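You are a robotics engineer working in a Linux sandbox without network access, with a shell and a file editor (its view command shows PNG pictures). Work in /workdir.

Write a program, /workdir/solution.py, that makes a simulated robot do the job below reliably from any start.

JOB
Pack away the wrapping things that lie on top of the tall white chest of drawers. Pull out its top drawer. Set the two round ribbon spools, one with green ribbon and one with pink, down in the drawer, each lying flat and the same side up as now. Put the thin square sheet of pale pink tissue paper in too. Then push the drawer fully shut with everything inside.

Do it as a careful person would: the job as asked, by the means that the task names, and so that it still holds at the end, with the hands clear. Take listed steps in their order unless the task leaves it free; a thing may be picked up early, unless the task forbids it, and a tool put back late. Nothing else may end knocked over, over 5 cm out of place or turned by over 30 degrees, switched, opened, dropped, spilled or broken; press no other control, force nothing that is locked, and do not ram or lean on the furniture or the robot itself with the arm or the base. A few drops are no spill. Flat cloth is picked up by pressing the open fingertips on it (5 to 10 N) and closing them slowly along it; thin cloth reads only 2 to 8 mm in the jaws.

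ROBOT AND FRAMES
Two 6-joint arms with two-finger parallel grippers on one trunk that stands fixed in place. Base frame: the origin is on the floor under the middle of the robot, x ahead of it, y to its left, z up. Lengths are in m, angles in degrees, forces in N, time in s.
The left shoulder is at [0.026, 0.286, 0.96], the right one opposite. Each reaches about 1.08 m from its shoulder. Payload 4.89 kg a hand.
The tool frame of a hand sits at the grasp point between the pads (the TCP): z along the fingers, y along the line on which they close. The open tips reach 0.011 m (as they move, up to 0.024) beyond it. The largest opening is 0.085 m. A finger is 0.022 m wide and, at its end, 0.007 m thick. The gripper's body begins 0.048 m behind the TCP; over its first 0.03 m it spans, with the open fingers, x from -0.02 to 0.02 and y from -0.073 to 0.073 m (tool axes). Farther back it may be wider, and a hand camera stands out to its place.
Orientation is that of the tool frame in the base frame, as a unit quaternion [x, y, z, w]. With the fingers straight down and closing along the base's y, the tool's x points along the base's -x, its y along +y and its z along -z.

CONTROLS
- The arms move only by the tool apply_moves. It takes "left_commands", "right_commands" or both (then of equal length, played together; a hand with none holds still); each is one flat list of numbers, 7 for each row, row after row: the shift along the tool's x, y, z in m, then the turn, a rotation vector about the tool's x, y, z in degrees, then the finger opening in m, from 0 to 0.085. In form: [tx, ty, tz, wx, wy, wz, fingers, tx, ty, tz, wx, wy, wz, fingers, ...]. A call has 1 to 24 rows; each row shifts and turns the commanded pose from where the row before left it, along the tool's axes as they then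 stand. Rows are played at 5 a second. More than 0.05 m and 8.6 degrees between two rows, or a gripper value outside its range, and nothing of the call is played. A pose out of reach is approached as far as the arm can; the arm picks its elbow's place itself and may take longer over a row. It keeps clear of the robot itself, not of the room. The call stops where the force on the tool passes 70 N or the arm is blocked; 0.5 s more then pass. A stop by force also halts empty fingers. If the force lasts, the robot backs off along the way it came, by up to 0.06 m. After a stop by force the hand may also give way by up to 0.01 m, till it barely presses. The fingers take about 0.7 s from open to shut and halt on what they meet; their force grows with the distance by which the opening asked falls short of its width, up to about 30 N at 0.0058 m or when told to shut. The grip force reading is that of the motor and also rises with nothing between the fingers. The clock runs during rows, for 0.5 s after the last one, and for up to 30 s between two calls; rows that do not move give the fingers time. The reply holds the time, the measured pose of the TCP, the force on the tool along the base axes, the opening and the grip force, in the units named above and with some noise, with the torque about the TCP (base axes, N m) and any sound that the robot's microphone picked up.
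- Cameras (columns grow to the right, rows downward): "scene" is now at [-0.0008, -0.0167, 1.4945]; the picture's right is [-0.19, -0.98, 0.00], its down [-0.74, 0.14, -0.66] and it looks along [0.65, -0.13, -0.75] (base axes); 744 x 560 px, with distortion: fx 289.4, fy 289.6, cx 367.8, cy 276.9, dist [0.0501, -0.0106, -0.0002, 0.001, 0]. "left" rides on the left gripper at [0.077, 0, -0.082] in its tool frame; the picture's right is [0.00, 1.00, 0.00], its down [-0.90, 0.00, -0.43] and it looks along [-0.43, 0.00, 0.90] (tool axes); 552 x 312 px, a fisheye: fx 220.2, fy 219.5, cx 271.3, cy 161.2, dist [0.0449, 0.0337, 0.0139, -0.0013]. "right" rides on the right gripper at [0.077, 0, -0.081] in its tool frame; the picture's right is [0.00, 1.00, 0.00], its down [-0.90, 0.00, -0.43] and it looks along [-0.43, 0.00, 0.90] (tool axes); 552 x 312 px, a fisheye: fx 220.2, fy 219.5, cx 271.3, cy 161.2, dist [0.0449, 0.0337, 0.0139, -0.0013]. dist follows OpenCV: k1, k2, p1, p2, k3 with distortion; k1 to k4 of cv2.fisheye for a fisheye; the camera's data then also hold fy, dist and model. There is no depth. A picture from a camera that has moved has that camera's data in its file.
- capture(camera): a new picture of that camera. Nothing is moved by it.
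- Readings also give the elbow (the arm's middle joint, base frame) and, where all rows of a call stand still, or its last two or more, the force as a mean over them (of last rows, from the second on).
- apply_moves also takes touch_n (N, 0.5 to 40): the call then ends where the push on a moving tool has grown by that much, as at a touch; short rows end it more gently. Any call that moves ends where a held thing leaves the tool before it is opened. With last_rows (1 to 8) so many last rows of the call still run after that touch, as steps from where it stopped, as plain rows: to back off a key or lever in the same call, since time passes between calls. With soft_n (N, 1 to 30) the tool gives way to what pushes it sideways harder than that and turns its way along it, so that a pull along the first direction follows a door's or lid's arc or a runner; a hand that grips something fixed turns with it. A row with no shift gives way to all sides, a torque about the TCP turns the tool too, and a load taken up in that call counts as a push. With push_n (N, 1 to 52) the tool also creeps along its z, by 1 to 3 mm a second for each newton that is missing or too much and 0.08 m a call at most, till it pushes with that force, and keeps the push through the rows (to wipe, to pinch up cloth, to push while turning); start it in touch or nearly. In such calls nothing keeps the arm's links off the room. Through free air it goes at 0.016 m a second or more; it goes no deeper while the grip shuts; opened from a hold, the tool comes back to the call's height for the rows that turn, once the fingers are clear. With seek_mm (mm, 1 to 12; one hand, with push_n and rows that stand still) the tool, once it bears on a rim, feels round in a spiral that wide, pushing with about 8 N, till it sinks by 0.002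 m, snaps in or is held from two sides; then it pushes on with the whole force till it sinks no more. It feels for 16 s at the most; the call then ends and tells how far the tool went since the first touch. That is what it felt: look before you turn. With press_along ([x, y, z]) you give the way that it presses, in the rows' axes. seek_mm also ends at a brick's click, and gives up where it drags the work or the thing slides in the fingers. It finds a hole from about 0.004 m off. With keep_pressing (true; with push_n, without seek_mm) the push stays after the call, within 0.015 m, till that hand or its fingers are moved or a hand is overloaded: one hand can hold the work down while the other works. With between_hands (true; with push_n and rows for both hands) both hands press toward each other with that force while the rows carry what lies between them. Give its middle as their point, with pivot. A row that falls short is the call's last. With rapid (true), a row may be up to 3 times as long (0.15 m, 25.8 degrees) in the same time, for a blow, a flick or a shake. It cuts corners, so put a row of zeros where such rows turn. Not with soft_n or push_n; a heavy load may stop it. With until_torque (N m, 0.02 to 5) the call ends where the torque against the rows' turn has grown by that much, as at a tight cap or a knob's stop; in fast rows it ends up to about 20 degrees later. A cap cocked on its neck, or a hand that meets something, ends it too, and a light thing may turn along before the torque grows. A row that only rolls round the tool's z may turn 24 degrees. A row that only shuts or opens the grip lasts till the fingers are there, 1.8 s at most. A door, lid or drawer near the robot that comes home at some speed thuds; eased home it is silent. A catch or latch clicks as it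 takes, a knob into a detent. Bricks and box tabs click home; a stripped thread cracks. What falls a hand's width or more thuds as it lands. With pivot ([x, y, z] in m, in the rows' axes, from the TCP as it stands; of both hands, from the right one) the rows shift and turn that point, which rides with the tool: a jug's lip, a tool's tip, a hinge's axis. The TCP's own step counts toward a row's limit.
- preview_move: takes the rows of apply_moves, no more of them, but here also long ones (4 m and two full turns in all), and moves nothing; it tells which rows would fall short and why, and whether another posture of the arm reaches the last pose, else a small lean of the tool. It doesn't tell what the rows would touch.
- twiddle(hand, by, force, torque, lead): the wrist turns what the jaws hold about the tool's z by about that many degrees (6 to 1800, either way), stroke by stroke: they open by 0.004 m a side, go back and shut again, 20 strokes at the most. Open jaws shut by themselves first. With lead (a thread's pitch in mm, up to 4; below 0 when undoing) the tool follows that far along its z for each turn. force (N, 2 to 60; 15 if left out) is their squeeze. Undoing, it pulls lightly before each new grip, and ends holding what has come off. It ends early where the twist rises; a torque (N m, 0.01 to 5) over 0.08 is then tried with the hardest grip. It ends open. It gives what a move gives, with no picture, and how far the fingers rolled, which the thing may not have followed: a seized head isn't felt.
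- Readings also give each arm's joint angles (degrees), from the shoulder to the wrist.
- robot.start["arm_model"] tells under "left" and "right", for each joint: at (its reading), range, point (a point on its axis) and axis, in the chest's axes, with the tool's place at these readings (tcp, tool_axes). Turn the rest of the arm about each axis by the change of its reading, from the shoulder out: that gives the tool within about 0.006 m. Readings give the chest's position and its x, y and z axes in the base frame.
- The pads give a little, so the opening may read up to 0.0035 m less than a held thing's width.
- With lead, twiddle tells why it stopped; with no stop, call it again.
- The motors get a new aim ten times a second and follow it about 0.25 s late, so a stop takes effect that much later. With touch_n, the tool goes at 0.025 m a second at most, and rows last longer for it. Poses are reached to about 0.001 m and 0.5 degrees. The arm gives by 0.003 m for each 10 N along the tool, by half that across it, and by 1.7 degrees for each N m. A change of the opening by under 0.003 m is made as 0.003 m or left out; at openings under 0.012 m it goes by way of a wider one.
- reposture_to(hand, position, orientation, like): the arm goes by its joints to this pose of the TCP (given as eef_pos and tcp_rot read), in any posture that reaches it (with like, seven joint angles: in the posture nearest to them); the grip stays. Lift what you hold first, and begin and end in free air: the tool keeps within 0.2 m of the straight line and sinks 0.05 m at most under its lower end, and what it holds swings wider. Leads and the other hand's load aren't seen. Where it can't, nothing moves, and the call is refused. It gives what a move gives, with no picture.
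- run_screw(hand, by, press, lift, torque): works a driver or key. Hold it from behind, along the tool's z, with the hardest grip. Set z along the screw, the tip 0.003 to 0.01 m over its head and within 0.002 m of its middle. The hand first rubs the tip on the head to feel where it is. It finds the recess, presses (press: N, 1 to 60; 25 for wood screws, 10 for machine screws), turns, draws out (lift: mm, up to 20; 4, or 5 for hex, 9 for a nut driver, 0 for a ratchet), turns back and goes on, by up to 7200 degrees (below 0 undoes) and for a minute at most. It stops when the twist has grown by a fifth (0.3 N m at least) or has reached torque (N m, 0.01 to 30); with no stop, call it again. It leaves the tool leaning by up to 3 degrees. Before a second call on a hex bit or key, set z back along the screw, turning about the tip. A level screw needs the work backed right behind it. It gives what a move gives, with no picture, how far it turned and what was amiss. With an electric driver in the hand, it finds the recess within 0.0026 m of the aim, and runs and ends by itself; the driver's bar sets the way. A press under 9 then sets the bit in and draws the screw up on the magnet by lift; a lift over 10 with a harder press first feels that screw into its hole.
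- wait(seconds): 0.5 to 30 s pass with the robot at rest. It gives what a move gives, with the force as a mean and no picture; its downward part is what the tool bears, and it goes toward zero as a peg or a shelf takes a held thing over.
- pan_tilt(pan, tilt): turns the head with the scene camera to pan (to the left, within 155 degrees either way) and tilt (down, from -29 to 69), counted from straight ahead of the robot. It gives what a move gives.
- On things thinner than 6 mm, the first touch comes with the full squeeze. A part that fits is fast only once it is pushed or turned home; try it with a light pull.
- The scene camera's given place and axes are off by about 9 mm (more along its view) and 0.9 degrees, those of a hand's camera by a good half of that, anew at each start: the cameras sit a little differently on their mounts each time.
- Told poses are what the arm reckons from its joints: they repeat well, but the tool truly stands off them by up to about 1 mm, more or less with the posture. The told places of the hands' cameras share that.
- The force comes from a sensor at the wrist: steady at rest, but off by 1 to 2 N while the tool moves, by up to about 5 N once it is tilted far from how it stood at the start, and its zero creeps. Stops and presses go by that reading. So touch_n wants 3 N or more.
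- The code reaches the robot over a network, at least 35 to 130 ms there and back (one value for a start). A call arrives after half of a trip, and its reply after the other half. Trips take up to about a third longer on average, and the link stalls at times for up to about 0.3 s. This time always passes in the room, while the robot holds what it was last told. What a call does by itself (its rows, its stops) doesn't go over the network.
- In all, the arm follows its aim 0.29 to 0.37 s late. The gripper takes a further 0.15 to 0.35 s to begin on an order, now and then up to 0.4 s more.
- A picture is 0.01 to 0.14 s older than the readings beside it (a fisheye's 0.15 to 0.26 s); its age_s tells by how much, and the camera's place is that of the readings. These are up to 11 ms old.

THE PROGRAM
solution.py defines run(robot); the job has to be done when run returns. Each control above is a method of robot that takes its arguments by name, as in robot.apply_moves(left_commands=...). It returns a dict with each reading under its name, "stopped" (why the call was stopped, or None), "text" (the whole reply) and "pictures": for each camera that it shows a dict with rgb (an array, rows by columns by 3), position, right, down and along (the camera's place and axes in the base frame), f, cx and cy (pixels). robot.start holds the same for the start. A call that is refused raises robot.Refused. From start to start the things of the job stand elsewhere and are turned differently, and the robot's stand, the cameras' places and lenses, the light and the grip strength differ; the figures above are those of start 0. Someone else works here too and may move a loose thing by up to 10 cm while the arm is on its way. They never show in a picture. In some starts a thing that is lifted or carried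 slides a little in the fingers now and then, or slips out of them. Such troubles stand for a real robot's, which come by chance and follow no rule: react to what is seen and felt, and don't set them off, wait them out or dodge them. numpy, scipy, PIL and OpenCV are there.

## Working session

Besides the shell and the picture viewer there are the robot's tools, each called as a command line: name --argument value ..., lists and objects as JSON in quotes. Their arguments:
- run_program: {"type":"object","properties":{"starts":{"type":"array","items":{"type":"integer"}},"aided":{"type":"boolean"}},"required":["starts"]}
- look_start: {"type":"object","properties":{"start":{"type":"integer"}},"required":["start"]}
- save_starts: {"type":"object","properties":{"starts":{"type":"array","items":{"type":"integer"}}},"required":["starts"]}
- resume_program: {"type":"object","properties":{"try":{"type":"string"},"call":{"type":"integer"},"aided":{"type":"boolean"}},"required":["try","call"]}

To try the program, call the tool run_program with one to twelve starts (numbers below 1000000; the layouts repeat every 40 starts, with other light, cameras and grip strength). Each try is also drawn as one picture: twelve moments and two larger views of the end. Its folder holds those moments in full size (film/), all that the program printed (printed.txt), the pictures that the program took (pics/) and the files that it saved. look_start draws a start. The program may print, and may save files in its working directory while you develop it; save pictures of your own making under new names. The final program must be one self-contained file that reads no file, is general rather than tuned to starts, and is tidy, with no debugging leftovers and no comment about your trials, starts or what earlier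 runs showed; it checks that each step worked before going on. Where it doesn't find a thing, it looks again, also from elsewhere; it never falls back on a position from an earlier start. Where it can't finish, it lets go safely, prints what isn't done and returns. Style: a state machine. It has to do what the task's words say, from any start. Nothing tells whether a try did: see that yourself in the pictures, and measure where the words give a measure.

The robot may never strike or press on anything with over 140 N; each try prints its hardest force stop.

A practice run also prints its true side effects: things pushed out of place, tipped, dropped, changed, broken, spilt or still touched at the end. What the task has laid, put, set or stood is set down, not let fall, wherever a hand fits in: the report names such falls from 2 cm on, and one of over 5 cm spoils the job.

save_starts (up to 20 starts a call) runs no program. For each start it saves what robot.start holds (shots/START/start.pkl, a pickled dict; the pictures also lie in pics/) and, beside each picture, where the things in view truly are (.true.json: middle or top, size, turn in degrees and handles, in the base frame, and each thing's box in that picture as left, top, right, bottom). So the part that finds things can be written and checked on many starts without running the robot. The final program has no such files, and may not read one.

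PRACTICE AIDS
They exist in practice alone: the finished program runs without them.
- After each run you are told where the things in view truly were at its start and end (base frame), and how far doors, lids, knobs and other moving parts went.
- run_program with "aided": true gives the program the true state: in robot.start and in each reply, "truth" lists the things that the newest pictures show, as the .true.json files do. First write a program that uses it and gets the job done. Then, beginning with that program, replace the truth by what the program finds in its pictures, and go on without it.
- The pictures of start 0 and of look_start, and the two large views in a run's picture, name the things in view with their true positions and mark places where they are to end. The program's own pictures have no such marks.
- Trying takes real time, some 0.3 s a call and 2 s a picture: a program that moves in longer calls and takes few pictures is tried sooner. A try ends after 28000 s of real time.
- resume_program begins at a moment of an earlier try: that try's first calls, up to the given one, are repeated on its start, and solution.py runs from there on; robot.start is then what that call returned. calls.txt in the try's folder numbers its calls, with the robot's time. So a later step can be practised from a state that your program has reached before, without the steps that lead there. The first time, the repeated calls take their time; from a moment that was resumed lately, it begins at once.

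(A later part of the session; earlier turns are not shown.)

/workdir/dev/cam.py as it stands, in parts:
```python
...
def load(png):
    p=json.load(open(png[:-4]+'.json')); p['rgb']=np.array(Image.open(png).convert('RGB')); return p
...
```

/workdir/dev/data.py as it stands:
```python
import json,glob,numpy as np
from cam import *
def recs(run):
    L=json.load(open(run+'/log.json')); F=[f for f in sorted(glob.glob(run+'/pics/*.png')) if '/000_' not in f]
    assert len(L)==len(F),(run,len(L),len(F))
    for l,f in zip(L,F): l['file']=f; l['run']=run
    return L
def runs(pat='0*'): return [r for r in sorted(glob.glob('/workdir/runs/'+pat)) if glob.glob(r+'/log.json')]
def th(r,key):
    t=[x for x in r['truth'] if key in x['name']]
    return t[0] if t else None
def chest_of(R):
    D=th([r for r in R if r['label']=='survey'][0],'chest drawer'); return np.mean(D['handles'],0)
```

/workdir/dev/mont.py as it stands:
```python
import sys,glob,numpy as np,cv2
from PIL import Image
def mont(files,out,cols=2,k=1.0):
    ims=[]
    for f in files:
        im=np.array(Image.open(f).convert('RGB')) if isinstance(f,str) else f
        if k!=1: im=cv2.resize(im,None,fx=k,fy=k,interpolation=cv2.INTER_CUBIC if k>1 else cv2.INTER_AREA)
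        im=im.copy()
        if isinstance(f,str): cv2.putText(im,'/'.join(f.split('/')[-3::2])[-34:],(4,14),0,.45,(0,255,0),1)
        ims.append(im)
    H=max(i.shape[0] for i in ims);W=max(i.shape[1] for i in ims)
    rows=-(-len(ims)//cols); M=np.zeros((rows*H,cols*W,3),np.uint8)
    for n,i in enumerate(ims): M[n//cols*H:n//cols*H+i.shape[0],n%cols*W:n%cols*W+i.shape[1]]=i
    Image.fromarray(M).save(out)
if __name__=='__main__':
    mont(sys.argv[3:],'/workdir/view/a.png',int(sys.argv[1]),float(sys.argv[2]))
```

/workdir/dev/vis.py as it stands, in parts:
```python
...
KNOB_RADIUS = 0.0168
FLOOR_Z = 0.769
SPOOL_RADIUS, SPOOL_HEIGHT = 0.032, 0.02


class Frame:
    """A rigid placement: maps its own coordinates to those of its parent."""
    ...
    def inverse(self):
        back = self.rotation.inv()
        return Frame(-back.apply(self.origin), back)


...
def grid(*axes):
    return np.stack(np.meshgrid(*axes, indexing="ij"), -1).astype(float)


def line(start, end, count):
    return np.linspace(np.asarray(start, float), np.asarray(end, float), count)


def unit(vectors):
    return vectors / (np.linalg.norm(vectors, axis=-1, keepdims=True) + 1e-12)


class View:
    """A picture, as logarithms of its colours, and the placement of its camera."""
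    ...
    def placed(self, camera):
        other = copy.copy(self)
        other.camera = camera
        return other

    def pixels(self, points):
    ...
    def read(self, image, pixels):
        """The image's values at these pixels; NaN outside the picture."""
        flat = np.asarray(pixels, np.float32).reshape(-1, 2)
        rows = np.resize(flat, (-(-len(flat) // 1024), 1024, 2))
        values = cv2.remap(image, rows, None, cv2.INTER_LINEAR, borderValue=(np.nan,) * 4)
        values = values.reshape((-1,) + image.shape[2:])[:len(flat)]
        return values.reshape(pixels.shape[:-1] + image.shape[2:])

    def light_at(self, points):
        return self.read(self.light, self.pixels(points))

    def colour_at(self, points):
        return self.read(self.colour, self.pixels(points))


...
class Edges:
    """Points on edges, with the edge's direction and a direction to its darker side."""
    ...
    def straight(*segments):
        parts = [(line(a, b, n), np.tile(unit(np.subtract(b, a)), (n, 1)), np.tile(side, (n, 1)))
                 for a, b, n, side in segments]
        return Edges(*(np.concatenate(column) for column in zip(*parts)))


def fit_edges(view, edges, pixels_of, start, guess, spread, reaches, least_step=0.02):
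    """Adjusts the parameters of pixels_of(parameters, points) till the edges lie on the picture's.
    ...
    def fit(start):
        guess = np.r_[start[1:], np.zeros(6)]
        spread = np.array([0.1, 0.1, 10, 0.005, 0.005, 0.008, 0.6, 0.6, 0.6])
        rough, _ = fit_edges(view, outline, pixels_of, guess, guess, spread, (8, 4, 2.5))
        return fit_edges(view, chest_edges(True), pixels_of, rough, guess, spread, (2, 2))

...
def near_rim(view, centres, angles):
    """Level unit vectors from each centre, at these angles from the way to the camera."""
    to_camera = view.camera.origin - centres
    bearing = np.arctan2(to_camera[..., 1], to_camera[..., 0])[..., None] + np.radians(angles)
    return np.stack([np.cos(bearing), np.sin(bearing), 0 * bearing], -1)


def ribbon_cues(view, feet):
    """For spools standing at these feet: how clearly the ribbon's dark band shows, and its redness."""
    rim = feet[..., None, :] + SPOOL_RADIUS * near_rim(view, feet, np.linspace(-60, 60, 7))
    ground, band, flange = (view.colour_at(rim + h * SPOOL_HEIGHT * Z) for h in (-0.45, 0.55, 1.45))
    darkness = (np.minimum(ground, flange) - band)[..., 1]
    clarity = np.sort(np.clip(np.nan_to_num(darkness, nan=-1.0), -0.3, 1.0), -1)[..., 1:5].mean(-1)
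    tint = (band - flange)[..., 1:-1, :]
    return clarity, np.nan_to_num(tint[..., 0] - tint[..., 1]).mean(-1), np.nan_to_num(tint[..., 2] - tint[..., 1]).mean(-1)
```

View /workdir/view/a.png

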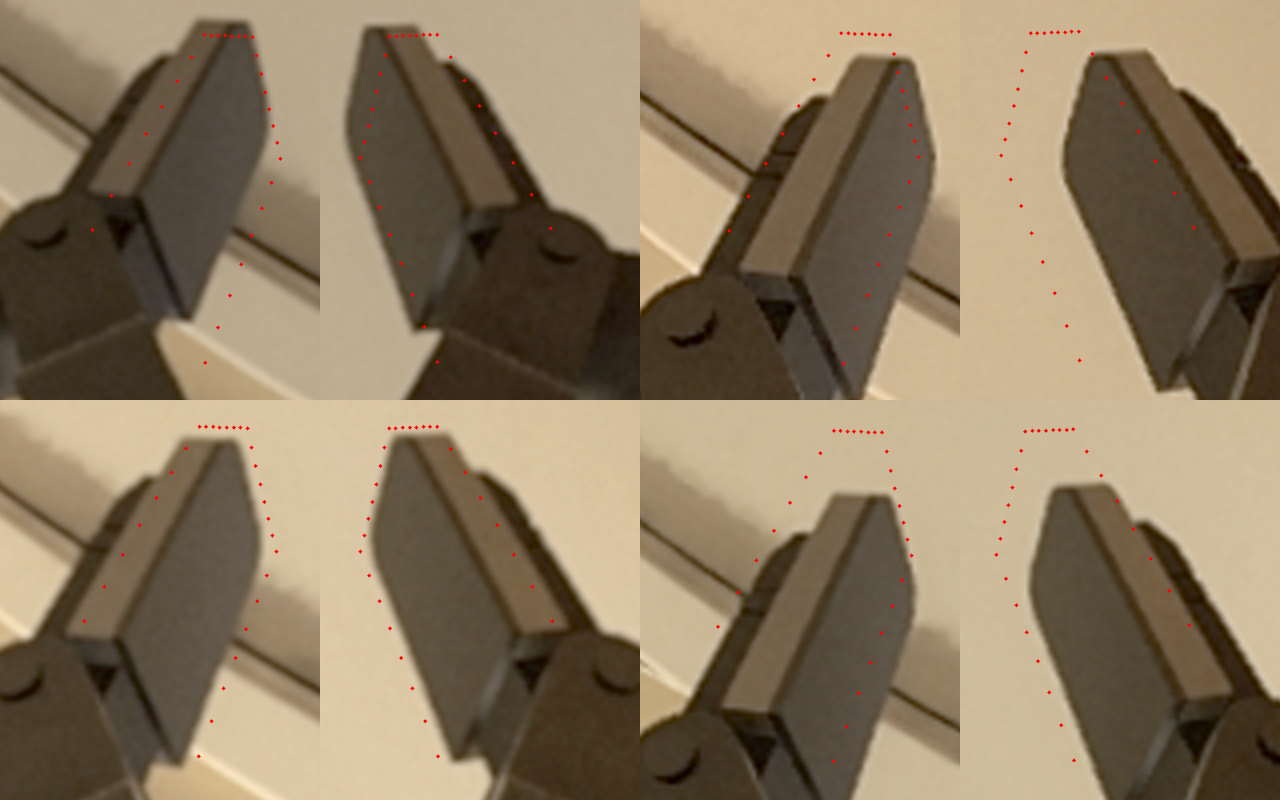

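```bash
cd /workdir/dev; python3 - <<'EOF'
s=open('vis.py').read()
s=s.replace("""    return clarity, np.nan_to_num(tint[..., 0] - tint[..., 1]).mean(-1), np.nan_to_num(tint[..., 2] - tint[..., 1]).mean(-1)
""","""    return clarity, np.nan_to_num(tint[..., 0] - tint[..., 1]).mean(-1)
""")
s=s.replace("SPOOL_RADIUS, SPOOL_HEIGHT = 0.032, 0.02\n","SPOOL_RADIUS, SPOOL_HEIGHT = 0.032, 0.02\nOPEN = 0.085\nPAD_HALF, TIP_OPEN, TIP_THICK = 0.011, 0.011, 0.007\n")
s+='''

def mount_error(view):
    """The camera's offset from its told place, from the open fingertips; the view is in the tool's frame."""
    segments = []
    for side in (1, -1):
        inner, outer = side * OPEN / 2, side * (OPEN / 2 + TIP_THICK)
        segments += [
            ((PAD_HALF, inner + side * 0.0015, TIP_OPEN), (PAD_HALF, outer - side * 0.0015, TIP_OPEN), 8, -Z),
            ((PAD_HALF - 0.002, inner, TIP_OPEN), (0.002 - PAD_HALF, inner, TIP_OPEN), 12, side * Y),
            ((-PAD_HALF, inner, TIP_OPEN - 0.002), (-PAD_HALF, inner, TIP_OPEN - 0.03), 16, side * Y)]
    edges = Edges.straight(*segments)
    shifts = grid(*[np.arange(-0.015, 0.0151, 0.001)] * 3).reshape(-1, 1, 3)
    behind, finger = (view.light_at(edges.points[::2] + s * 0.0012 * edges.darker[::2] - shifts) for s in (-1, 1))
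    best = shifts[np.clip(np.nan_to_num(behind - finger), -0.5, 0.5).mean(1).argmax(), 0]

    def error(p):
        return Frame(p[:3], Rotation.from_rotvec(p[3:], degrees=True))

    def pixels_of(p, points):
        return view.placed(view.camera * error(p)).pixels(points)

    start = np.r_[view.camera.rotation.inv().apply(best), 0, 0, 0]
    spread = np.array([0.004, 0.004, 0.004, 0.3, 0.3, 0.3])
    fitted, share = fit_edges(view, edges, pixels_of, start, np.zeros(6), spread, (4, 2.5, 2), 0.15)
    return error(fitted) if share > 0.7 else None


def fit_spool(view, foot):
    """Refines a spool's foot on the near arcs of its two flanges; also tells how well they fit."""
    out = near_rim(view, foot, np.linspace(-72, 72, 25))
    rim, along, up = SPOOL_RADIUS * out, np.cross(Z, out), np.tile(Z, (len(out), 1))
    edges = Edges(np.r_[rim + FLANGE * Z, rim + (SPOOL_HEIGHT - FLANGE) * Z], np.r_[along, along], np.r_[up, -up])
    return fit_edges(view, edges, lambda p, points: view.pixels(points + p), foot, foot,
                     np.array([0.03, 0.03, 0.001]), (5, 3, 2), 0.08)


def find_knob(view, expected):
    """The knob's head near the expected place and at its height: a round, shiny patch; None if not seen."""
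    places = expected + grid(np.arange(-0.04, 0.0401, 0.001), np.arange(-0.05, 0.0501, 0.001), [0.0]).reshape(-1, 1, 3)
    angles = np.linspace(0, 2 * np.pi, 24, endpoint=False)
    ring = KNOB_RADIUS * np.stack([0 * angles, np.cos(angles), np.sin(angles)], -1)
    busy = np.hypot(cv2.Sobel(view.light, -1, 1, 0), cv2.Sobel(view.light, -1, 0, 1)) / 8
    busy = np.minimum(busy, 0.08)
    inner = view.read(busy, view.pixels(places + np.r_[0.85 * ring, 0.55 * ring[::2], 0.25 * ring[::4]])).mean(1)
    outer = view.read(busy, view.pixels(places + 1.3 * ring)).mean(1)
    score = np.nan_to_num(inner - outer)
    return places[score.argmax(), 0], score.max()
'''
s=s.replace("SPOOL_RADIUS, SPOOL_HEIGHT = 0.032, 0.02\n","SPOOL_RADIUS, SPOOL_HEIGHT, FLANGE = 0.032, 0.02, 0.001\n")
open('vis.py','w').write(s)
EOF
cat > t_hand.py <<'EOF'
from data import *
from vis import *
import time
np.set_printoptions(precision=1,suppress=True,linewidth=170)
A={}
for run in runs():
    R=recs(run); K=chest_of(R)
    def toolof(r): return Frame(r['last']['right_eef_pos'],Rotation.from_quat(r['last']['right_tcp_rot']))
    E=[]
    for lab in('knob0','knob1','spool0'):
        r=[r for r in R if r['label']==lab][0]; v=View(load(r['file'])); E.append(mount_error(v.placed(toolof(r).inverse()*v.camera)))
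    s=run[-7:]+' '+' '.join(str(None if e is None else e.origin*1000) for e in E); e=E[1]
    for r in R:
        if r['label'] in('knob0','knob1','knob2','knob3'):
            v=View(load(r['file'])); v=v.placed(v.camera*e); k=np.array([K[0]+.008,K[1]-.201,.831])
            if r['label']=='knob3': k[0]-=th(r,'chest drawer')['now']
            p,sc=find_knob(v,k+[.01,-.015,0]); A.setdefault(r['label'],[]).append(np.r_[(p-k)*1000,sc*1000])
        if r['label'] in('spool0','spool1','spool2','placed'):
            v=View(load(r['file'])); v=v.placed(v.camera*e)
            ts=[t for t in r['truth'] if 'spool' in t['name']]; t=min(ts,key=lambda t:np.linalg.norm(np.array(t['centre'])-r['last']['right_eef_pos']))
            f=np.array(t['centre'])-[0,0,.01]; G=f+grid(np.arange(-.1,.1,.003),np.arange(-.1,.1,.003),[0]).reshape(-1,3)
            c,red=ribbon_cues(v,G); ok=(red>.125)==('pink' in t['name']); i=np.where(ok,c,-1).argmax(); p,sh=fit_spool(v,G[i])
            A.setdefault(r['label'],[]).append(np.r_[(p-f)*1000,sh*100,c[i]*100,100*red[i] if 'pink' in t['name'] else np.nan,100*red[i] if 'green' in t['name'] else np.nan])
    print(s)
for k,a in A.items():
    a=np.array(a); print(k,'med',np.nanmedian(a,0),'min',np.nanmin(a,0),'max',np.nanmax(a,0))
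EOF
python3 t_hand.py
```

```text
_start0 [ 2.5  1.4 -2.5] [ 2.1  1.9 -2.6] [ 2.6  1.8 -1.6]
_start1 [-5.4 -1.1  8.1] [-5.4 -0.6  8.3] [-5.6 -1.4  8.5]
_start2 [0.4 0.2 3.7] [0.1 0.3 4. ] [0.1 1.  4.1]
_start5 [-2.8 -6.   5.8] [-2.9 -5.7  6.3] [-2.8 -5.4  6.2]
start10 [ 0.6  3.7 -7.9] [ 0.4  3.4 -8.2] [ 0.3  3.7 -7.7]
start11 [1.5 1.2 7.2] [1.6 1.3 6.7] [1.4 1.9 6.5]
start12 [ 7.6 -2.1 -4.7] [ 7.5 -2.  -4.7] [ 7.  -1.9 -4.3]
_start4 [ 2.3 -2.2  6.5] [ 2.3 -2.3  6.5] [ 2.1 -1.9  5.7]Traceback (most recent call last):
  File "/workdir/dev/t_hand.py", line 15, in <module>
    v=View(load(r['file'])); v=v.placed(v.camera*e); k=np.array([K[0]+.008,K[1]-.201,.831])
                                        ~~~~~~~~^~
  File "/workdir/dev/vis.py", line 32, in __mul__
    return Frame(self(other.origin), self.rotation * other.rotation)
                      ^^^^^^^^^^^^
AttributeError: 'NoneType' object has no attribute 'origin'
```

```bash
cd /workdir/dev; sed -i 's/    return error(fitted) if share > 0.7 else None/    return error(fitted), share/' vis.py; cat > t_fing.py <<'EOF'
from data import *
from vis import *
from mont import mont
np.set_printoptions(precision=2,suppress=True,linewidth=150)
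ims=[]
for run in runs():
    R=recs(run); r=[r for r in R if r['label']=='knob1'][0]; p=load(r['file']); v=View(p)
    tool=Frame(r['last']['right_eef_pos'],Rotation.from_quat(r['last']['right_tcp_rot']))
    w=v.placed(tool.inverse()*v.camera); e,sh=mount_error(w); w=w.placed(w.camera*e); print(run[-7:],e.origin*1000,e.rotation.as_rotvec(degrees=True),round(sh,2))
    k=5; im=cv2.resize((255*(p['rgb']/255.)**.6).astype(np.uint8),None,fx=k,fy=k,interpolation=cv2.INTER_CUBIC)
    for s in(1,-1):
        for a,b in [((.011,.0425,.011),(.011,.0495,.011)),((.011,.0425,.011),(-.011,.0425,.011)),((-.011,.0425,.011),(-.011,.0425,-.025)),((.011,.0495,.011),(.011,.0495,-.025))]:
            for u,vv in w.pixels(line(a,b,8)*[1,s,1]): cv2.circle(im,(int((u+.5)*k),int((vv+.5)*k)),2,(255,0,0),-1)
    ims.append((sh,np.hstack([im[190*k:290*k,130*k:210*k],im[190*k:290*k,335*k:415*k]])))
ims.sort(key=lambda a:a[0]); mont([ims[0][1],ims[-1][1]],'../view/a.png',2,.8)
EOF
python3 t_fing.py
```

```text
_start0 [ 2.07  1.85 -2.61] [ 0.03  0.01 -0.09] 0.75
_start1 [-5.41 -0.58  8.25] [ 0.11 -0.06  0.11] 0.74
_start2 [0.15 0.3  4.05] [0.09 0.04 0.07] 0.74
_start5 [-2.86 -5.68  6.29] [ 0.13 -0.01  0.04] 0.74
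start10 [ 0.4   3.41 -8.21] [0.   0.04 0.09] 0.83
start11 [1.61 1.25 6.72] [0.09 0.04 0.01] 0.72
start12 [ 7.5  -2.05 -4.73] [ 0.06  0.07 -0.14] 0.85
_start4 [ 2.26 -2.27  6.49] [ 0.04 -0.1  -0.1 ] 0.74
_start6 [ 1.73 -5.85  4.1 ] [0.14 0.03 0.01] 0.69
_start7 [-5.83  1.35  3.08] [ 0.07 -0.09  0.04] 0.82
_start8 [5.5  1.   0.03] [ 0.06  0.08 -0.02] 0.74
_start9 [-2.6   1.71  9.93] [ 0.09 -0.03  0.04] 0.61
```

View /workdir/view/a.png

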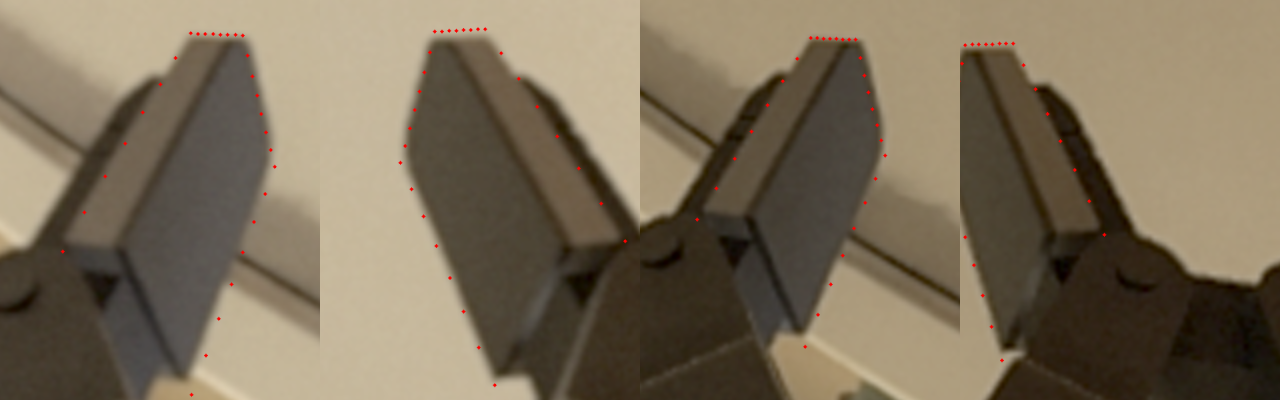

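```bash
cd /workdir/dev; python3 - <<'EOF'
s=open('vis.py').read()
a=s.index('def mount_error'); b=s.index('    shifts = grid(*[np.arange(-0.015')
s=s[:a]+'''def fingertip_edges():
    half, gap, tip = PAD_SEEN
    segments = []
    for side in (1, -1):
        inner = side * gap
        segments += [((half, inner + side * 0.0015, tip), (half, inner + side * 0.0055, tip), 8, -Z),
                     ((half - 0.002, inner, tip), (0.002 - half, inner, tip), 12, side * Y),
                     ((-half, inner, tip - 0.002), (-half, inner, tip - 0.028), 16, side * Y)]
    return Edges.straight(*segments)


def mount_error(view):
    """The camera's offset from its told place, from the open fingertips; the view is in the tool's frame."""
    edges = fingertip_edges()
'''+s[b:]
s=s.replace("PAD_HALF, TIP_OPEN, TIP_THICK = 0.011, 0.011, 0.007\n","PAD_HALF, TIP_OPEN = 0.011, 0.011\nPAD_SEEN = (0.0105, 0.0425, 0.011)\n")
open('vis.py','w').write(s)
EOF
cat > cal_fing.py <<'EOF'
from data import *
import vis
from vis import *
np.set_printoptions(precision=4,suppress=True,linewidth=150)
def measure(w,E,reach=3):
    at=w.pixels(E.points); al=unit(w.pixels(E.points+1e-3*E.along)-at); n=np.stack([-al[:,1],al[:,0]],-1)
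    n*=np.sign((n*(w.pixels(E.points+1e-3*E.darker)-at)).sum(-1,keepdims=True))
    off=np.arange(-reach-.75,reach+.76,.125); pr=np.exp(sum(w.read(w.light,at[:,None]+off[:,None]*n[:,None]+s*al[:,None]) for s in(-1,0,1))/3)
    d=pr[:,:-12]-pr[:,12:]; return at+off[6:-6][d.argmax(1),None]*n,n
def sp_edges(view,foot,R=SPOOL_RADIUS,lo=FLANGE,hi=SPOOL_HEIGHT-FLANGE):
    out = near_rim(view, foot, np.linspace(-72, 72, 25))
    rim, along, up = R * out+foot, np.cross(Z, out), np.tile(Z, (len(out), 1))
    return Edges(np.r_[rim + lo * Z, rim + hi * Z], np.r_[along, along], np.r_[up, -up])
obs=[];x0=[]
for run in runs():
    R=recs(run); toolof=lambda r: Frame(r['last']['right_eef_pos'],Rotation.from_quat(r['last']['right_tcp_rot']))
    r=[r for r in R if r['label']=='knob1'][0]; v=View(load(r['file'])); v=v.placed(toolof(r).inverse()*v.camera); e,_=mount_error(v)
    o=[(v,None,*measure(v.placed(v.camera*e),fingertip_edges()))]
    for r in R:
        if r['label'] in('spool0','spool1','placed') and 'start1' !=run[-6:]:
            v=View(load(r['file'])); w=v.placed(v.camera*e)
            ts=[t for t in r['truth'] if 'spool' in t['name']]; t=min(ts,key=lambda t:np.linalg.norm(np.array(t['centre'])-r['last']['right_eef_pos']))
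            f=np.array(t['centre'])-[0,0,.01]; G=f+grid(np.arange(-.02,.02,.001),np.arange(-.02,.02,.001),[0]).reshape(-1,3)
            p,sh=fit_spool(w,G[ribbon_cues(w,G)[0].argmax()])
            if sh>.8 and np.linalg.norm(p-f)<.012: o.append((v,f,*measure(w,sp_edges(w,p))))
    obs.append(o); x0+=[*e.origin,0,0,0]
def res(p):
    vis.PAD_SEEN=p[:3]; E=fingertip_edges(); out=[]
    for i,o in enumerate(obs):
        q=p[6+6*i:12+6*i]; e=Frame(q[:3],Rotation.from_rotvec(q[3:],degrees=True)); out.append(q/[.004,.004,.006,.35,.35,.35])
        for v,foot,f,n in o:
            w=v.placed(v.camera*e)
            if foot is None: out.append(((w.pixels(E.points)-f)*n).sum(-1))
            else: out.append(((w.pixels(sp_edges(w,foot,*p[3:6]).points)-f)*n).sum(-1)/3)
    return np.concatenate(out)
r=least_squares(res,np.r_[PAD_SEEN,.032,.001,.019,x0],loss='soft_l1',x_scale=np.r_[[.001]*6,[.01,.01,.01,1,1,1]*len(obs)],max_nfev=15)
print(r.x[:6]); Q=r.x[6:].reshape(-1,6); print(Q.mean(0),Q.std(0)); print(np.sqrt(np.mean(res(r.x)**2)),[len(o) for o in obs])
EOF
python3 cal_fing.py
```

```text
[ 0.0098  0.0428  0.0081  0.0325 -0.0006  0.0189]
[ 0.0006  0.001  -0.0021  0.1968 -0.1063 -0.0726] [0.0037 0.0032 0.0056 0.3444 0.3629 0.3822]
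0.3368344277396809 [7, 1, 7, 7, 7, 7, 7, 9, 6, 7, 7, 7]
```

```bash
cd /workdir/dev; python3 - <<'EOF'
s=open('vis.py').read()
s=s.replace("PAD_SEEN = (0.0105, 0.0425, 0.011)","PAD_SEEN = (0.0098, 0.0428, 0.0081)").replace("np.r_[rim + FLANGE * Z, rim + (SPOOL_HEIGHT - FLANGE) * Z]","np.r_[rim, rim + (SPOOL_HEIGHT - FLANGE) * Z]")
s=s.replace("    return error(fitted), share","    return error(fitted) if share > 0.8 else None")
open('vis.py','w').write(s)
EOF
python3 t_hand.py 2>&1 | tail -12
```

```text
_start6 [ 1.4 -4.6 -0.9] [ 1.7 -4.8 -0.8] [ 1.4 -4.6 -0.6]
_start7 [-6.1  2.9 -1.4] [-5.8  2.5 -1.6] [-5.7  3.  -1.4]
_start8 [ 5.7  1.6 -4.5] [ 5.5  2.2 -5.1] [ 5.2  1.4 -4.8]
_start9 [-2.9  3.2  5.1] [-2.5  2.9  5.3] [-2.9  3.1  5.5]
knob0 med [ 7.5  3.5  0.  33. ] min [-17.   -1.    0.   28.9] max [15.   8.   0.  35.5]
knob1 med [-12.    3.    0.   32.2] min [-15.    2.    0.   29.2] max [-8.   4.   0.  37.6]
knob2 med [ 4.   9.   0.  19.4] min [-29.    0.    0.   17.1] max [50.  17.   0.  22.2]
spool0 med [-0.6  0.   0.1 98.  79.2 24.9  4.8] min [-2.4 -1.1 -0.2 94.  70.6 21.6 -3. ] max [  1.2   1.8   0.6 100.   85.9  30.6  11.5]
spool1 med [-1.5 -0.2  0.5 94.  75.6 25.9 -0.7] min [-2.7 -1.2 -0.8 88.  52.9 23.1 -8.4] max [40.5 12.9  1.2 98.  86.6 27.9 12.1]
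spool2 med [-7.   1.   0.   0.  59.1 22.   7.2] min [-13.   -4.   -0.8   0.   39.3  17.4  -5.5] max [85.2 38.2  0.6 72.  75.5 26.1  9.4]
placed med [ -0.8 -41.8   0.3  92.   69.1  24.4   0. ] min [-100.  -100.7    0.     0.   -30.    12.8   -3.3] max [  5.2   3.6   0.9 100.   86.5  26.1  12.2]
knob3 med [-14.    3.    0.   33.8] min [-19.   2.   0.  31.] max [-12.    4.    0.   37.2]
```

```bash
cd /workdir/dev; python3 - <<'EOF'
s=open('vis.py').read()
a=s.index('def find_knob')
s=s[:a]+'''def find_knob(view, expected):
    """The knob's head near the expected place and at its height: a round, shiny patch; None if not seen."""
    angles = np.linspace(0, 2 * np.pi, 32, endpoint=False)
    ring = KNOB_RADIUS * np.stack([0 * angles, np.cos(angles), np.sin(angles)], -1)
    busy = np.minimum(np.hypot(cv2.Sobel(view.light, -1, 1, 0), cv2.Sobel(view.light, -1, 0, 1)) / 8, 0.08)
    places = expected + grid(np.arange(-0.06, 0.05, 0.002), np.arange(-0.05, 0.05, 0.002), [0.0]).reshape(-1, 1, 3)
    inner = view.read(busy, view.pixels(places + np.r_[0.85 * ring, 0.55 * ring[::2], 0.25 * ring[::4]]))
    outer = view.read(busy, view.pixels(places + 1.3 * ring))
    shine = np.nan_to_num(inner.mean(1) - outer.mean(1))
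    if shine.max() < 0.012:
        return None
    near = grid(np.arange(-0.02, 0.03, 0.001), np.arange(-0.01, 0.01, 0.0005), [0.0]).reshape(-1, 1, 3)
    places = places[shine.argmax()] + near
    inner, outer, beyond = (view.colour_at(places + k * ring) for k in (0.9, 1.08, 1.26))
    outline = np.minimum(np.abs(inner - outer).mean(-1), 0.15) - np.minimum(np.abs(outer - beyond).mean(-1), 0.15)
    return places[np.nan_to_num(outline.mean(1)).argmax(), 0]
'''
open('vis.py','w').write(s)
t=open('t_hand.py').read()
t=t.replace("p,sc=find_knob(v,k+[.01,-.015,0]);","p=find_knob(v,k+[.01,-.015,0]); sc=0; p=k*np.nan if p is None else p;").replace("np.arange(-.1,.1,.003),np.arange(-.1,.1,.003)","np.arange(-.03,.03,.002),np.arange(-.03,.03,.002)")
open('t_hand.py','w').write(t)
EOF
python3 t_hand.py 2>&1 | tail -8
```

```text
knob0 med [-10.    1.5   0.    0. ] min [-22.  -1.   0.   0.] max [1. 4. 0. 0.]
knob1 med [-9.5  0.5  0.   0. ] min [-12.   -1.5   0.    0. ] max [-4.   1.5  0.   0. ]
knob2 med [48.5  7.   0.   0. ] min [-24.  -4.   0.   0.] max [85.  20.5  0.   0. ]
spool0 med [-0.6  0.   0.1 98.  79.4 25.5  4.5] min [-2.5 -1.1 -0.3 94.  70.6 21.7  1.5] max [  1.3   1.8   0.6 100.   86.1  30.7  10.8]
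spool1 med [-1.6 -0.2  0.5 93.  78.4 25.2  4.2] min [-12.   -1.2  -0.8   0.   11.2  22.7  -4.8] max [29.8 18.8  1.3 98.  85.9 27.  10.6]
spool2 med [-8.   0.   0.   0.  56.1 24.   3.6] min [-14.   -6.   -1.7   0.   38.9  18.2  -3.1] max [-2.3  6.   0.2  0.  77.1 27.5 12.3]
placed med [-0.7  0.2  0.4 94.  70.1 25.7  0.8] min [-30. -30.   0.   0. -30.  24.   0.] max [  1.6   3.9   0.9 100.   81.2  26.5  10.6]
knob3 med [-11.    1.5   0.    0. ] min [-14.   1.   0.   0.] max [-9.  2.  0.  0.]
```

```bash
cd /workdir/dev; sed -i 's/^KNOB = np.array.*/KNOB = np.array([-0.024, -0.201, 0.831])/' vis.py; cat > t_h2.py <<'EOF'
from data import *
from vis import *
from mont import mont
np.set_printoptions(precision=1,suppress=True,linewidth=170)
A={};bad=[]
for run in runs():
    R=recs(run); K=chest_of(R)
    def toolof(r): return Frame(r['last']['right_eef_pos'],Rotation.from_quat(r['last']['right_tcp_rot']))
    r=[r for r in R if r['label']=='knob1'][0]; v=View(load(r['file'])); e=mount_error(v.placed(toolof(r).inverse()*v.camera))
    for r in R:
        if r['label'] in('spool1','spool2','placed','held0','held1'):
            v=View(load(r['file'])); v=v.placed(v.camera*e)
            ts=[t for t in r['truth'] if 'spool' in t['name']]; t=min(ts,key=lambda t:np.linalg.norm(np.array(t['centre'])-r['last']['right_eef_pos']))
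            f=np.array(t['centre'])-[0,0,.01]; c,red=ribbon_cues(v,f); p,sh=fit_spool(v,f+[.002,.001,0])
            A.setdefault(r['label'],[]).append(np.r_[(p-f)*1000,sh*100,c*100])
            if sh<.6 and r['label']!='held0' and r['label']!='held1': bad.append(r['file']); print(r['file'],r['label'],t['name'],sh,c)
for k,a in A.items():
    a=np.array(a); print(k,'med',np.nanmedian(a,0),'min',np.nanmin(a,0),'max',np.nanmax(a,0))
if bad: mont(bad[:4],'../view/a.png',2,1)
EOF
python3 t_h2.py
```

```text
/workdir/runs/006_start0/pics/094_left.png placed spool of green ribbon 0.0 -0.3
/workdir/runs/006_start1/pics/029_right.png spool1 spool of green ribbon 0.0 -0.1517779
/workdir/runs/006_start1/pics/107_left.png placed spool of green ribbon 0.0 -0.3
/workdir/runs/006_start2/pics/097_left.png placed spool of green ribbon 0.0 -0.3
/workdir/runs/006_start5/pics/096_left.png placed spool of green ribbon 0.0 -0.3
/workdir/runs/007_start10/pics/093_left.png placed spool of green ribbon 0.0 -0.3
/workdir/runs/007_start11/pics/094_left.png placed spool of green ribbon 0.0 -0.3
/workdir/runs/007_start12/pics/097_left.png placed spool of green ribbon 0.0 -0.3
/workdir/runs/007_start4/pics/100_left.png placed spool of green ribbon 0.0 -0.3
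/workdir/runs/007_start6/pics/095_left.png placed spool of green ribbon 0.0 -0.3
/workdir/runs/007_start7/pics/093_left.png placed spool of green ribbon 0.0 -0.3
/workdir/runs/007_start8/pics/096_left.png placed spool of green ribbon 0.0 -0.3
/workdir/runs/007_start9/pics/095_left.png placed spool of green ribbon 0.0 -0.3
spool1 med [-1.4 -0.2  0.5 94.  55.1] min [ -2.7  -1.2  -0.8   0.  -15.2] max [ 2.   2.3  1.1 98.  77.3]
spool2 med [-1.4 -0.1  1.5 82.  18.6] min [-2.4 -0.9 -0.6 78.   1.1] max [-0.8  1.4  2.5 86.  44.6]
held0 med [ -1.4  -0.1   1.7  98.  -15.6] min [ -2.6  -1.1  -0.2  90.  -26.9] max [ -0.5   1.3   2.5 100.    9.8]
held1 med [  0.    1.1   0.9  68.  -29.9] min [ -1.2  -0.8  -1.1  58.  -30. ] max [  1.3   3.2   2.4  78.  -19.3]
placed med [ 0.3  1.   0.4 94.  55.4] min [ -1.3  -1.6   0.    0.  -30. ] max [  2.    3.9   0.9 100.   75.3]
```

View /workdir/view/a.png

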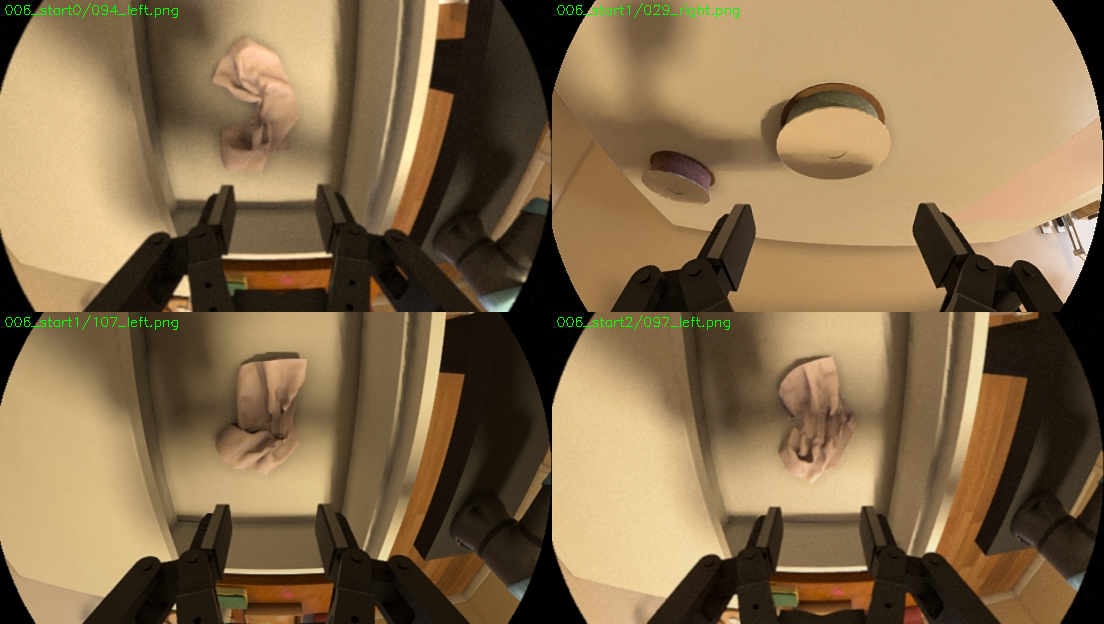

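```bash
cd /workdir; ls; ls dev runs; cat dev/base.py; cat dev/e5.py
```

```text
dev
pics
runs
shots
solution.py
start0
view
dev:
base.py
cal_chest.py
cal_fing.py
cam.py
data.py
e1.py
e2.py
e3.py
e4.py
e5.py
mont.py
t_chest.py
t_fing.py
t_h2.py
t_hand.py
t_spool0.py
vis.py

runs:
002_start3
003_start3
004_start3
005_start3
006_start0
006_start1
006_start2
006_start5
007_start10
007_start11
007_start12
007_start4
007_start6
007_start7
007_start8
007_start9
import numpy as np, cv2, pickle, time
from scipy.spatial.transform import Rotation as Rot
np.set_printoptions(precision=4,suppress=True,linewidth=160)
def tool(tilt=0.,az=0.,flip=False):
    R=Rot.from_euler('z',az,degrees=True)*Rot.from_euler('y',180-tilt,degrees=True)
    return R*Rot.from_euler('z',180,degrees=True) if flip else R
class Rig:
    def __init__(s,robot):
        s.r=robot; s.last=robot.start; s.grip={h:min(.085,robot.start[h+'_grip_width']) for h in('left','right')}
    def pose(s,h): return np.array(s.last[h+'_eef_pos']),Rot.from_quat(s.last[h+'_tcp_rot'])
    def rows(s,h,way,step=.04,turn=7.,grip=None):
        p,R=s.pose(h); out=[]
        g=s.grip[h] if grip is None else grip
        for q,Q in way:
            q=p if q is None else np.array(q,float); Q=R if Q is None else Q
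            w=(R.inv()*Q).as_rotvec(degrees=True)
            n=max(1,int(np.ceil(max(np.linalg.norm(q-p)/step,np.linalg.norm(w)/turn))))
            d=(q-p)/n
            for i in range(n):
                out.append([*R.inv().apply(d),*(w/n),g]); R=R*Rot.from_rotvec(w/n,degrees=True)
            p=q
        return out
    def play(s,h,rows,show=True,**kw):
        for i in range(0,len(rows),24):
            s.last=s.r.apply_moves(**{h+'_commands':[float(v) for r in rows[i:i+24] for v in r]},**kw)
            s.grip[h]=rows[i:i+24][-1][6]
            if s.last['stopped']: break
        if show: s.show(h)
        return s.last
    def show(s,h):
        l=s.last
        print(h,'t',l['time_s'],'p',l[h+'_eef_pos'],'F',l[h+'_force'],'w',l[h+'_grip_width'],l[h+'_gripper_force'],'q',l[h+'_joint angles'],(l['stopped'] or '')[:90])
    def go(s,h,p,R=None,step=.04,turn=7.,grip=None,**kw):
        return s.play(h,s.rows(h,[(p,R)],step,turn,grip),**kw)
    def fingers(s,h,g,n=2,**kw):
        return s.play(h,[[0,0,0,0,0,0,g]]*n,**kw)
    def preview(s,h,way):
        rows=s.rows(h,way,step=.2,turn=30)
        return s.r.preview_move(**{h+'_commands':[float(v) for r in rows for v in r]})
def thing(reply,key):
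    t=reply['truth']
    if isinstance(t,dict): t=t.get('things',t)
    return [x for x in t if key in x['name']][0]
import json
LOG=[]
def run(robot):
    try: go(robot)
    finally: json.dump(LOG,open('log.json','w'))
def go(robot):
    g=Rig(robot); g.show=lambda h:None
    def cap(cam,label):
        c=robot.capture(camera=cam)
        LOG.append(dict(label=label,cam=cam,truth=c['truth'],last={k:v for k,v in g.last.items() if k not in('pictures','truth','text')}))
        return c
    def say(*a):
        open('say.txt','a').write(' '.join(map(str,('%.0f'%g.last['time_s'],)+a))+'\n')
        if any(('STOP' in str(x) or 'MOVED' in str(x) or 'heard' in str(x) or 'lost' in str(x)) for x in a) and a[0]!='home': print('%.0f'%g.last['time_s'],*a)
    def st(r,what):
        if r['stopped']: say(what,'STOP',r['stopped']); 
        s=[l for l in r['text'].split('\n') if 'sound' in l or 'heard' in l]
        if s: say(what,s)
        return r['stopped']
    PL,PR=[.40,.40,1.22],[.40,-.36,1.22]
    X=np.array([1.,0,0]); Z=np.array([0,0,1.])
    cap('right','start'); cap('left','start')
    g.go('left',PL,tool(0)); g.go('right',PR,tool(0))
    g.last=robot.pan_tilt(pan=2,tilt=45)
    c=cap('scene','survey')
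    D=thing(c,'chest drawer'); K=np.array(D['handles'][1]); C=np.mean(D['handles'],0); edge=C[0]+.018
    for rho in (-25,-15,-35,-5,-45):
        R=Rot.from_euler('x',rho,degrees=True)*tool(35); z=R.apply([0,0,1]); P=K+[.008,0,0]-.008*z
        if 'every' in g.preview('right',[(P-.1*z-.04*X,R),(P,R),(P-.325*X,R),(P-.325*X-.05*z,R),(P-.325*X-.05*z+.12*Z,R)])['text']: break
    say('rho',rho)
    g.go('right',P-.17*z-.08*X,R); cap('right','knob0')
    g.go('right',P-.07*z-.03*X,R); cap('right','knob1')
    g.go('right',P-.015*X,R); cap('right','knob2')
    g.go('right',P+.03*X,R,step=.003,touch_n=5)
    face,_=g.pose('right'); say('face',face-K)
    g.go('right',face-.010*X,R); g.fingers('right',0.,3)
    p,_=g.pose('right')
    st(g.go('right',p-.32*X,None,step=.02,soft_n=8),'pull')
    g.fingers('right',.085,2); out,_=g.pose('right')
    g.play('right',g.rows('right',[(out-.05*z,R),(out-.05*z+.12*Z,R),(PR,tool(0))]))
    for key,slot in (('green',-.27),('pink ribbon',-.175)):
      for attempt in range(4):
        c=cap('scene','choose')
        try: S=np.array(thing(c,key)['centre'])
        except IndexError: say('lost',key); break
        say(key,thing(c,key)['centre'],'tilt',thing(c,key)['tilt'])
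        if S[2]<.9: break
        for k in range(4):
            az=np.degrees(np.arctan2(S[1]+.42,S[0]-.06))-5
            G=np.array([S[0],S[1],.95+.023])
            for t in (30,35,40,45):
                R2=tool(t,az); z2=R2.apply([0,0,1])
                if 'every' in g.preview('right',[(G+.01*X+.035*Z,R2)])['text']: break
            moved=False
            for back,lab in ((.12,'spool0'),(.05,'spool1'),(0,'spool2')):
                st(g.go('right',G-back*z2,R2,grip=.085,**(dict(step=.01,touch_n=5) if back==0 else {})),'approach')
                c=cap('right',lab)
                try: S2=np.array(thing(c,key)['centre'])
                except IndexError: S2=np.array(thing(cap('scene','x'),key)['centre'])
                if np.linalg.norm(S2-S)>.003:
                    say('MOVED',key,lab,S,S2); S=S2; moved=True; g.go('right',G-.12*z2); break
            if not moved: break
        g.fingers('right',.056,3); say('grip',g.last['right_grip_width'],g.last['right_gripper_force'],'tilt',t); cap('right','held0')
        P2=np.array([edge-.105,C[1]+slot,G[2]+.035]); Q=tool(t,-85)
        bad=st(g.go('right',G+.035*Z,step=.02),'lift') or st(g.go('right',P2,Q,step=.03),'carry') or st(g.go('right',[P2[0],P2[1],.769+.023+.02],Q,step=.03),'lower')
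        c=cap('right','held1'); p,_=g.pose('right')
        try: say('held',g.last['right_grip_width'],np.array(thing(c,key)['centre'])-p,thing(c,key)['tilt'])
        except IndexError: say('not in view')
        if not bad:
            g.go('right',[P2[0],P2[1],.769+.01],Q,step=.003,touch_n=3.5); say('touch z',g.pose('right')[0][2])
        st(g.fingers('right',.085,2),'release'); p,Q=g.pose('right')
        g.go('right',p-.08*Q.apply([0,0,1]),Q); cap('right','placed')
        p,_=g.pose('right')
        g.play('right',g.rows('right',[([p[0],p[1],max(p[2],1.05)],Q),(PR,tool(0))]))
    for attempt in range(4):
        c=cap('scene','choose'); T=np.array(thing(c,'tissue')['centre']); say('tissue',T)
        if T[2]<.85: break
        for k in range(3):
            az=np.degrees(np.arctan2(T[1]-.42,T[0]-.06))+8
            G=np.array([T[0]-.01,T[1],.95])
            for t in (0,10,20,30):
                R2=tool(t,az); z2=R2.apply([0,0,1])
                if G[0]-.3*np.sin(np.radians(t))<C[0]+.19 and 'every' in g.preview('left',[(G+.01*X+.05*Z,R2)])['text']: break
            g.go('left',G-.14*z2,R2,grip=.085); cap('left','tissue0')
            g.go('left',G-.035*z2,R2); c=cap('left','tissue1'); T2=np.array(thing(c,'tissue')['centre']); cap('scene','tissue1')
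            if np.linalg.norm(T2-T)<.01: break
            say('MOVED tissue',T,T2); T=T2
        g.go('left',G,R2,step=.003,touch_n=4)
        st(g.play('left',[[0,0,0,0,0,0,w] for w in [.085]*2+list(np.linspace(.08,0,17))+[0,0]],push_n=7),'pinch')
        say('pinch',t,g.last['left_grip_width'],g.last['left_force']); cap('left','pinched')
        p,_=g.pose('left'); Q=tool(0,90); P2=np.array([edge-.14,C[1]+.13,1.12])
        bad=st(g.go('left',p-.05*z2,step=.02),'lift'); cap('left','lifted'); say('w',g.last['left_grip_width'])
        bad=bad or st(g.play('left',g.rows('left',[([edge+.02,G[1],1.12],None),(P2,Q)],step=.025)),'carry')
        cap('left','carried'); c=cap('scene','carried'); say('w',g.last['left_grip_width'],thing(c,'tissue')['centre'])
        bad=bad or st(g.go('left',[P2[0],P2[1],.82],Q,step=.025),'lower')
        if not bad:
            g.go('left',[P2[0],P2[1],.78],Q,step=.004,touch_n=4); say('touch z',g.pose('left')[0][2],g.last['left_grip_width'])
        g.fingers('left',.05,3); p,Q=g.pose('left')
        g.go('left',[p[0],p[1],max(1.05,p[2])],Q,step=.03); cap('left','placed')
        g.go('left',PL,tool(0),grip=.085)
    g.play('right',g.rows('right',[(out-.05*z+.12*Z,R),(out-.05*z,R)])); cap('right','knob3')
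    g.go('right',out,R); g.fingers('right',0.,3); say('knob',g.last['right_grip_width'])
    st(g.go('right',face-.025*X,None,step=.02,soft_n=8),'push')
    r=g.go('right',face,None,step=.002,touch_n=10); st(r,'home'); say('home',g.pose('right')[0]-face,r['right_force'])
    g.fingers('right',.085,2)
    g.go('right',face+.01*X,R,step=.003,touch_n=5); say('face again',g.pose('right')[0]-face)
    g.play('right',g.rows('right',[(face-.04*X-.05*z,R),(PR,tool(0))])); cap('scene','end')
```

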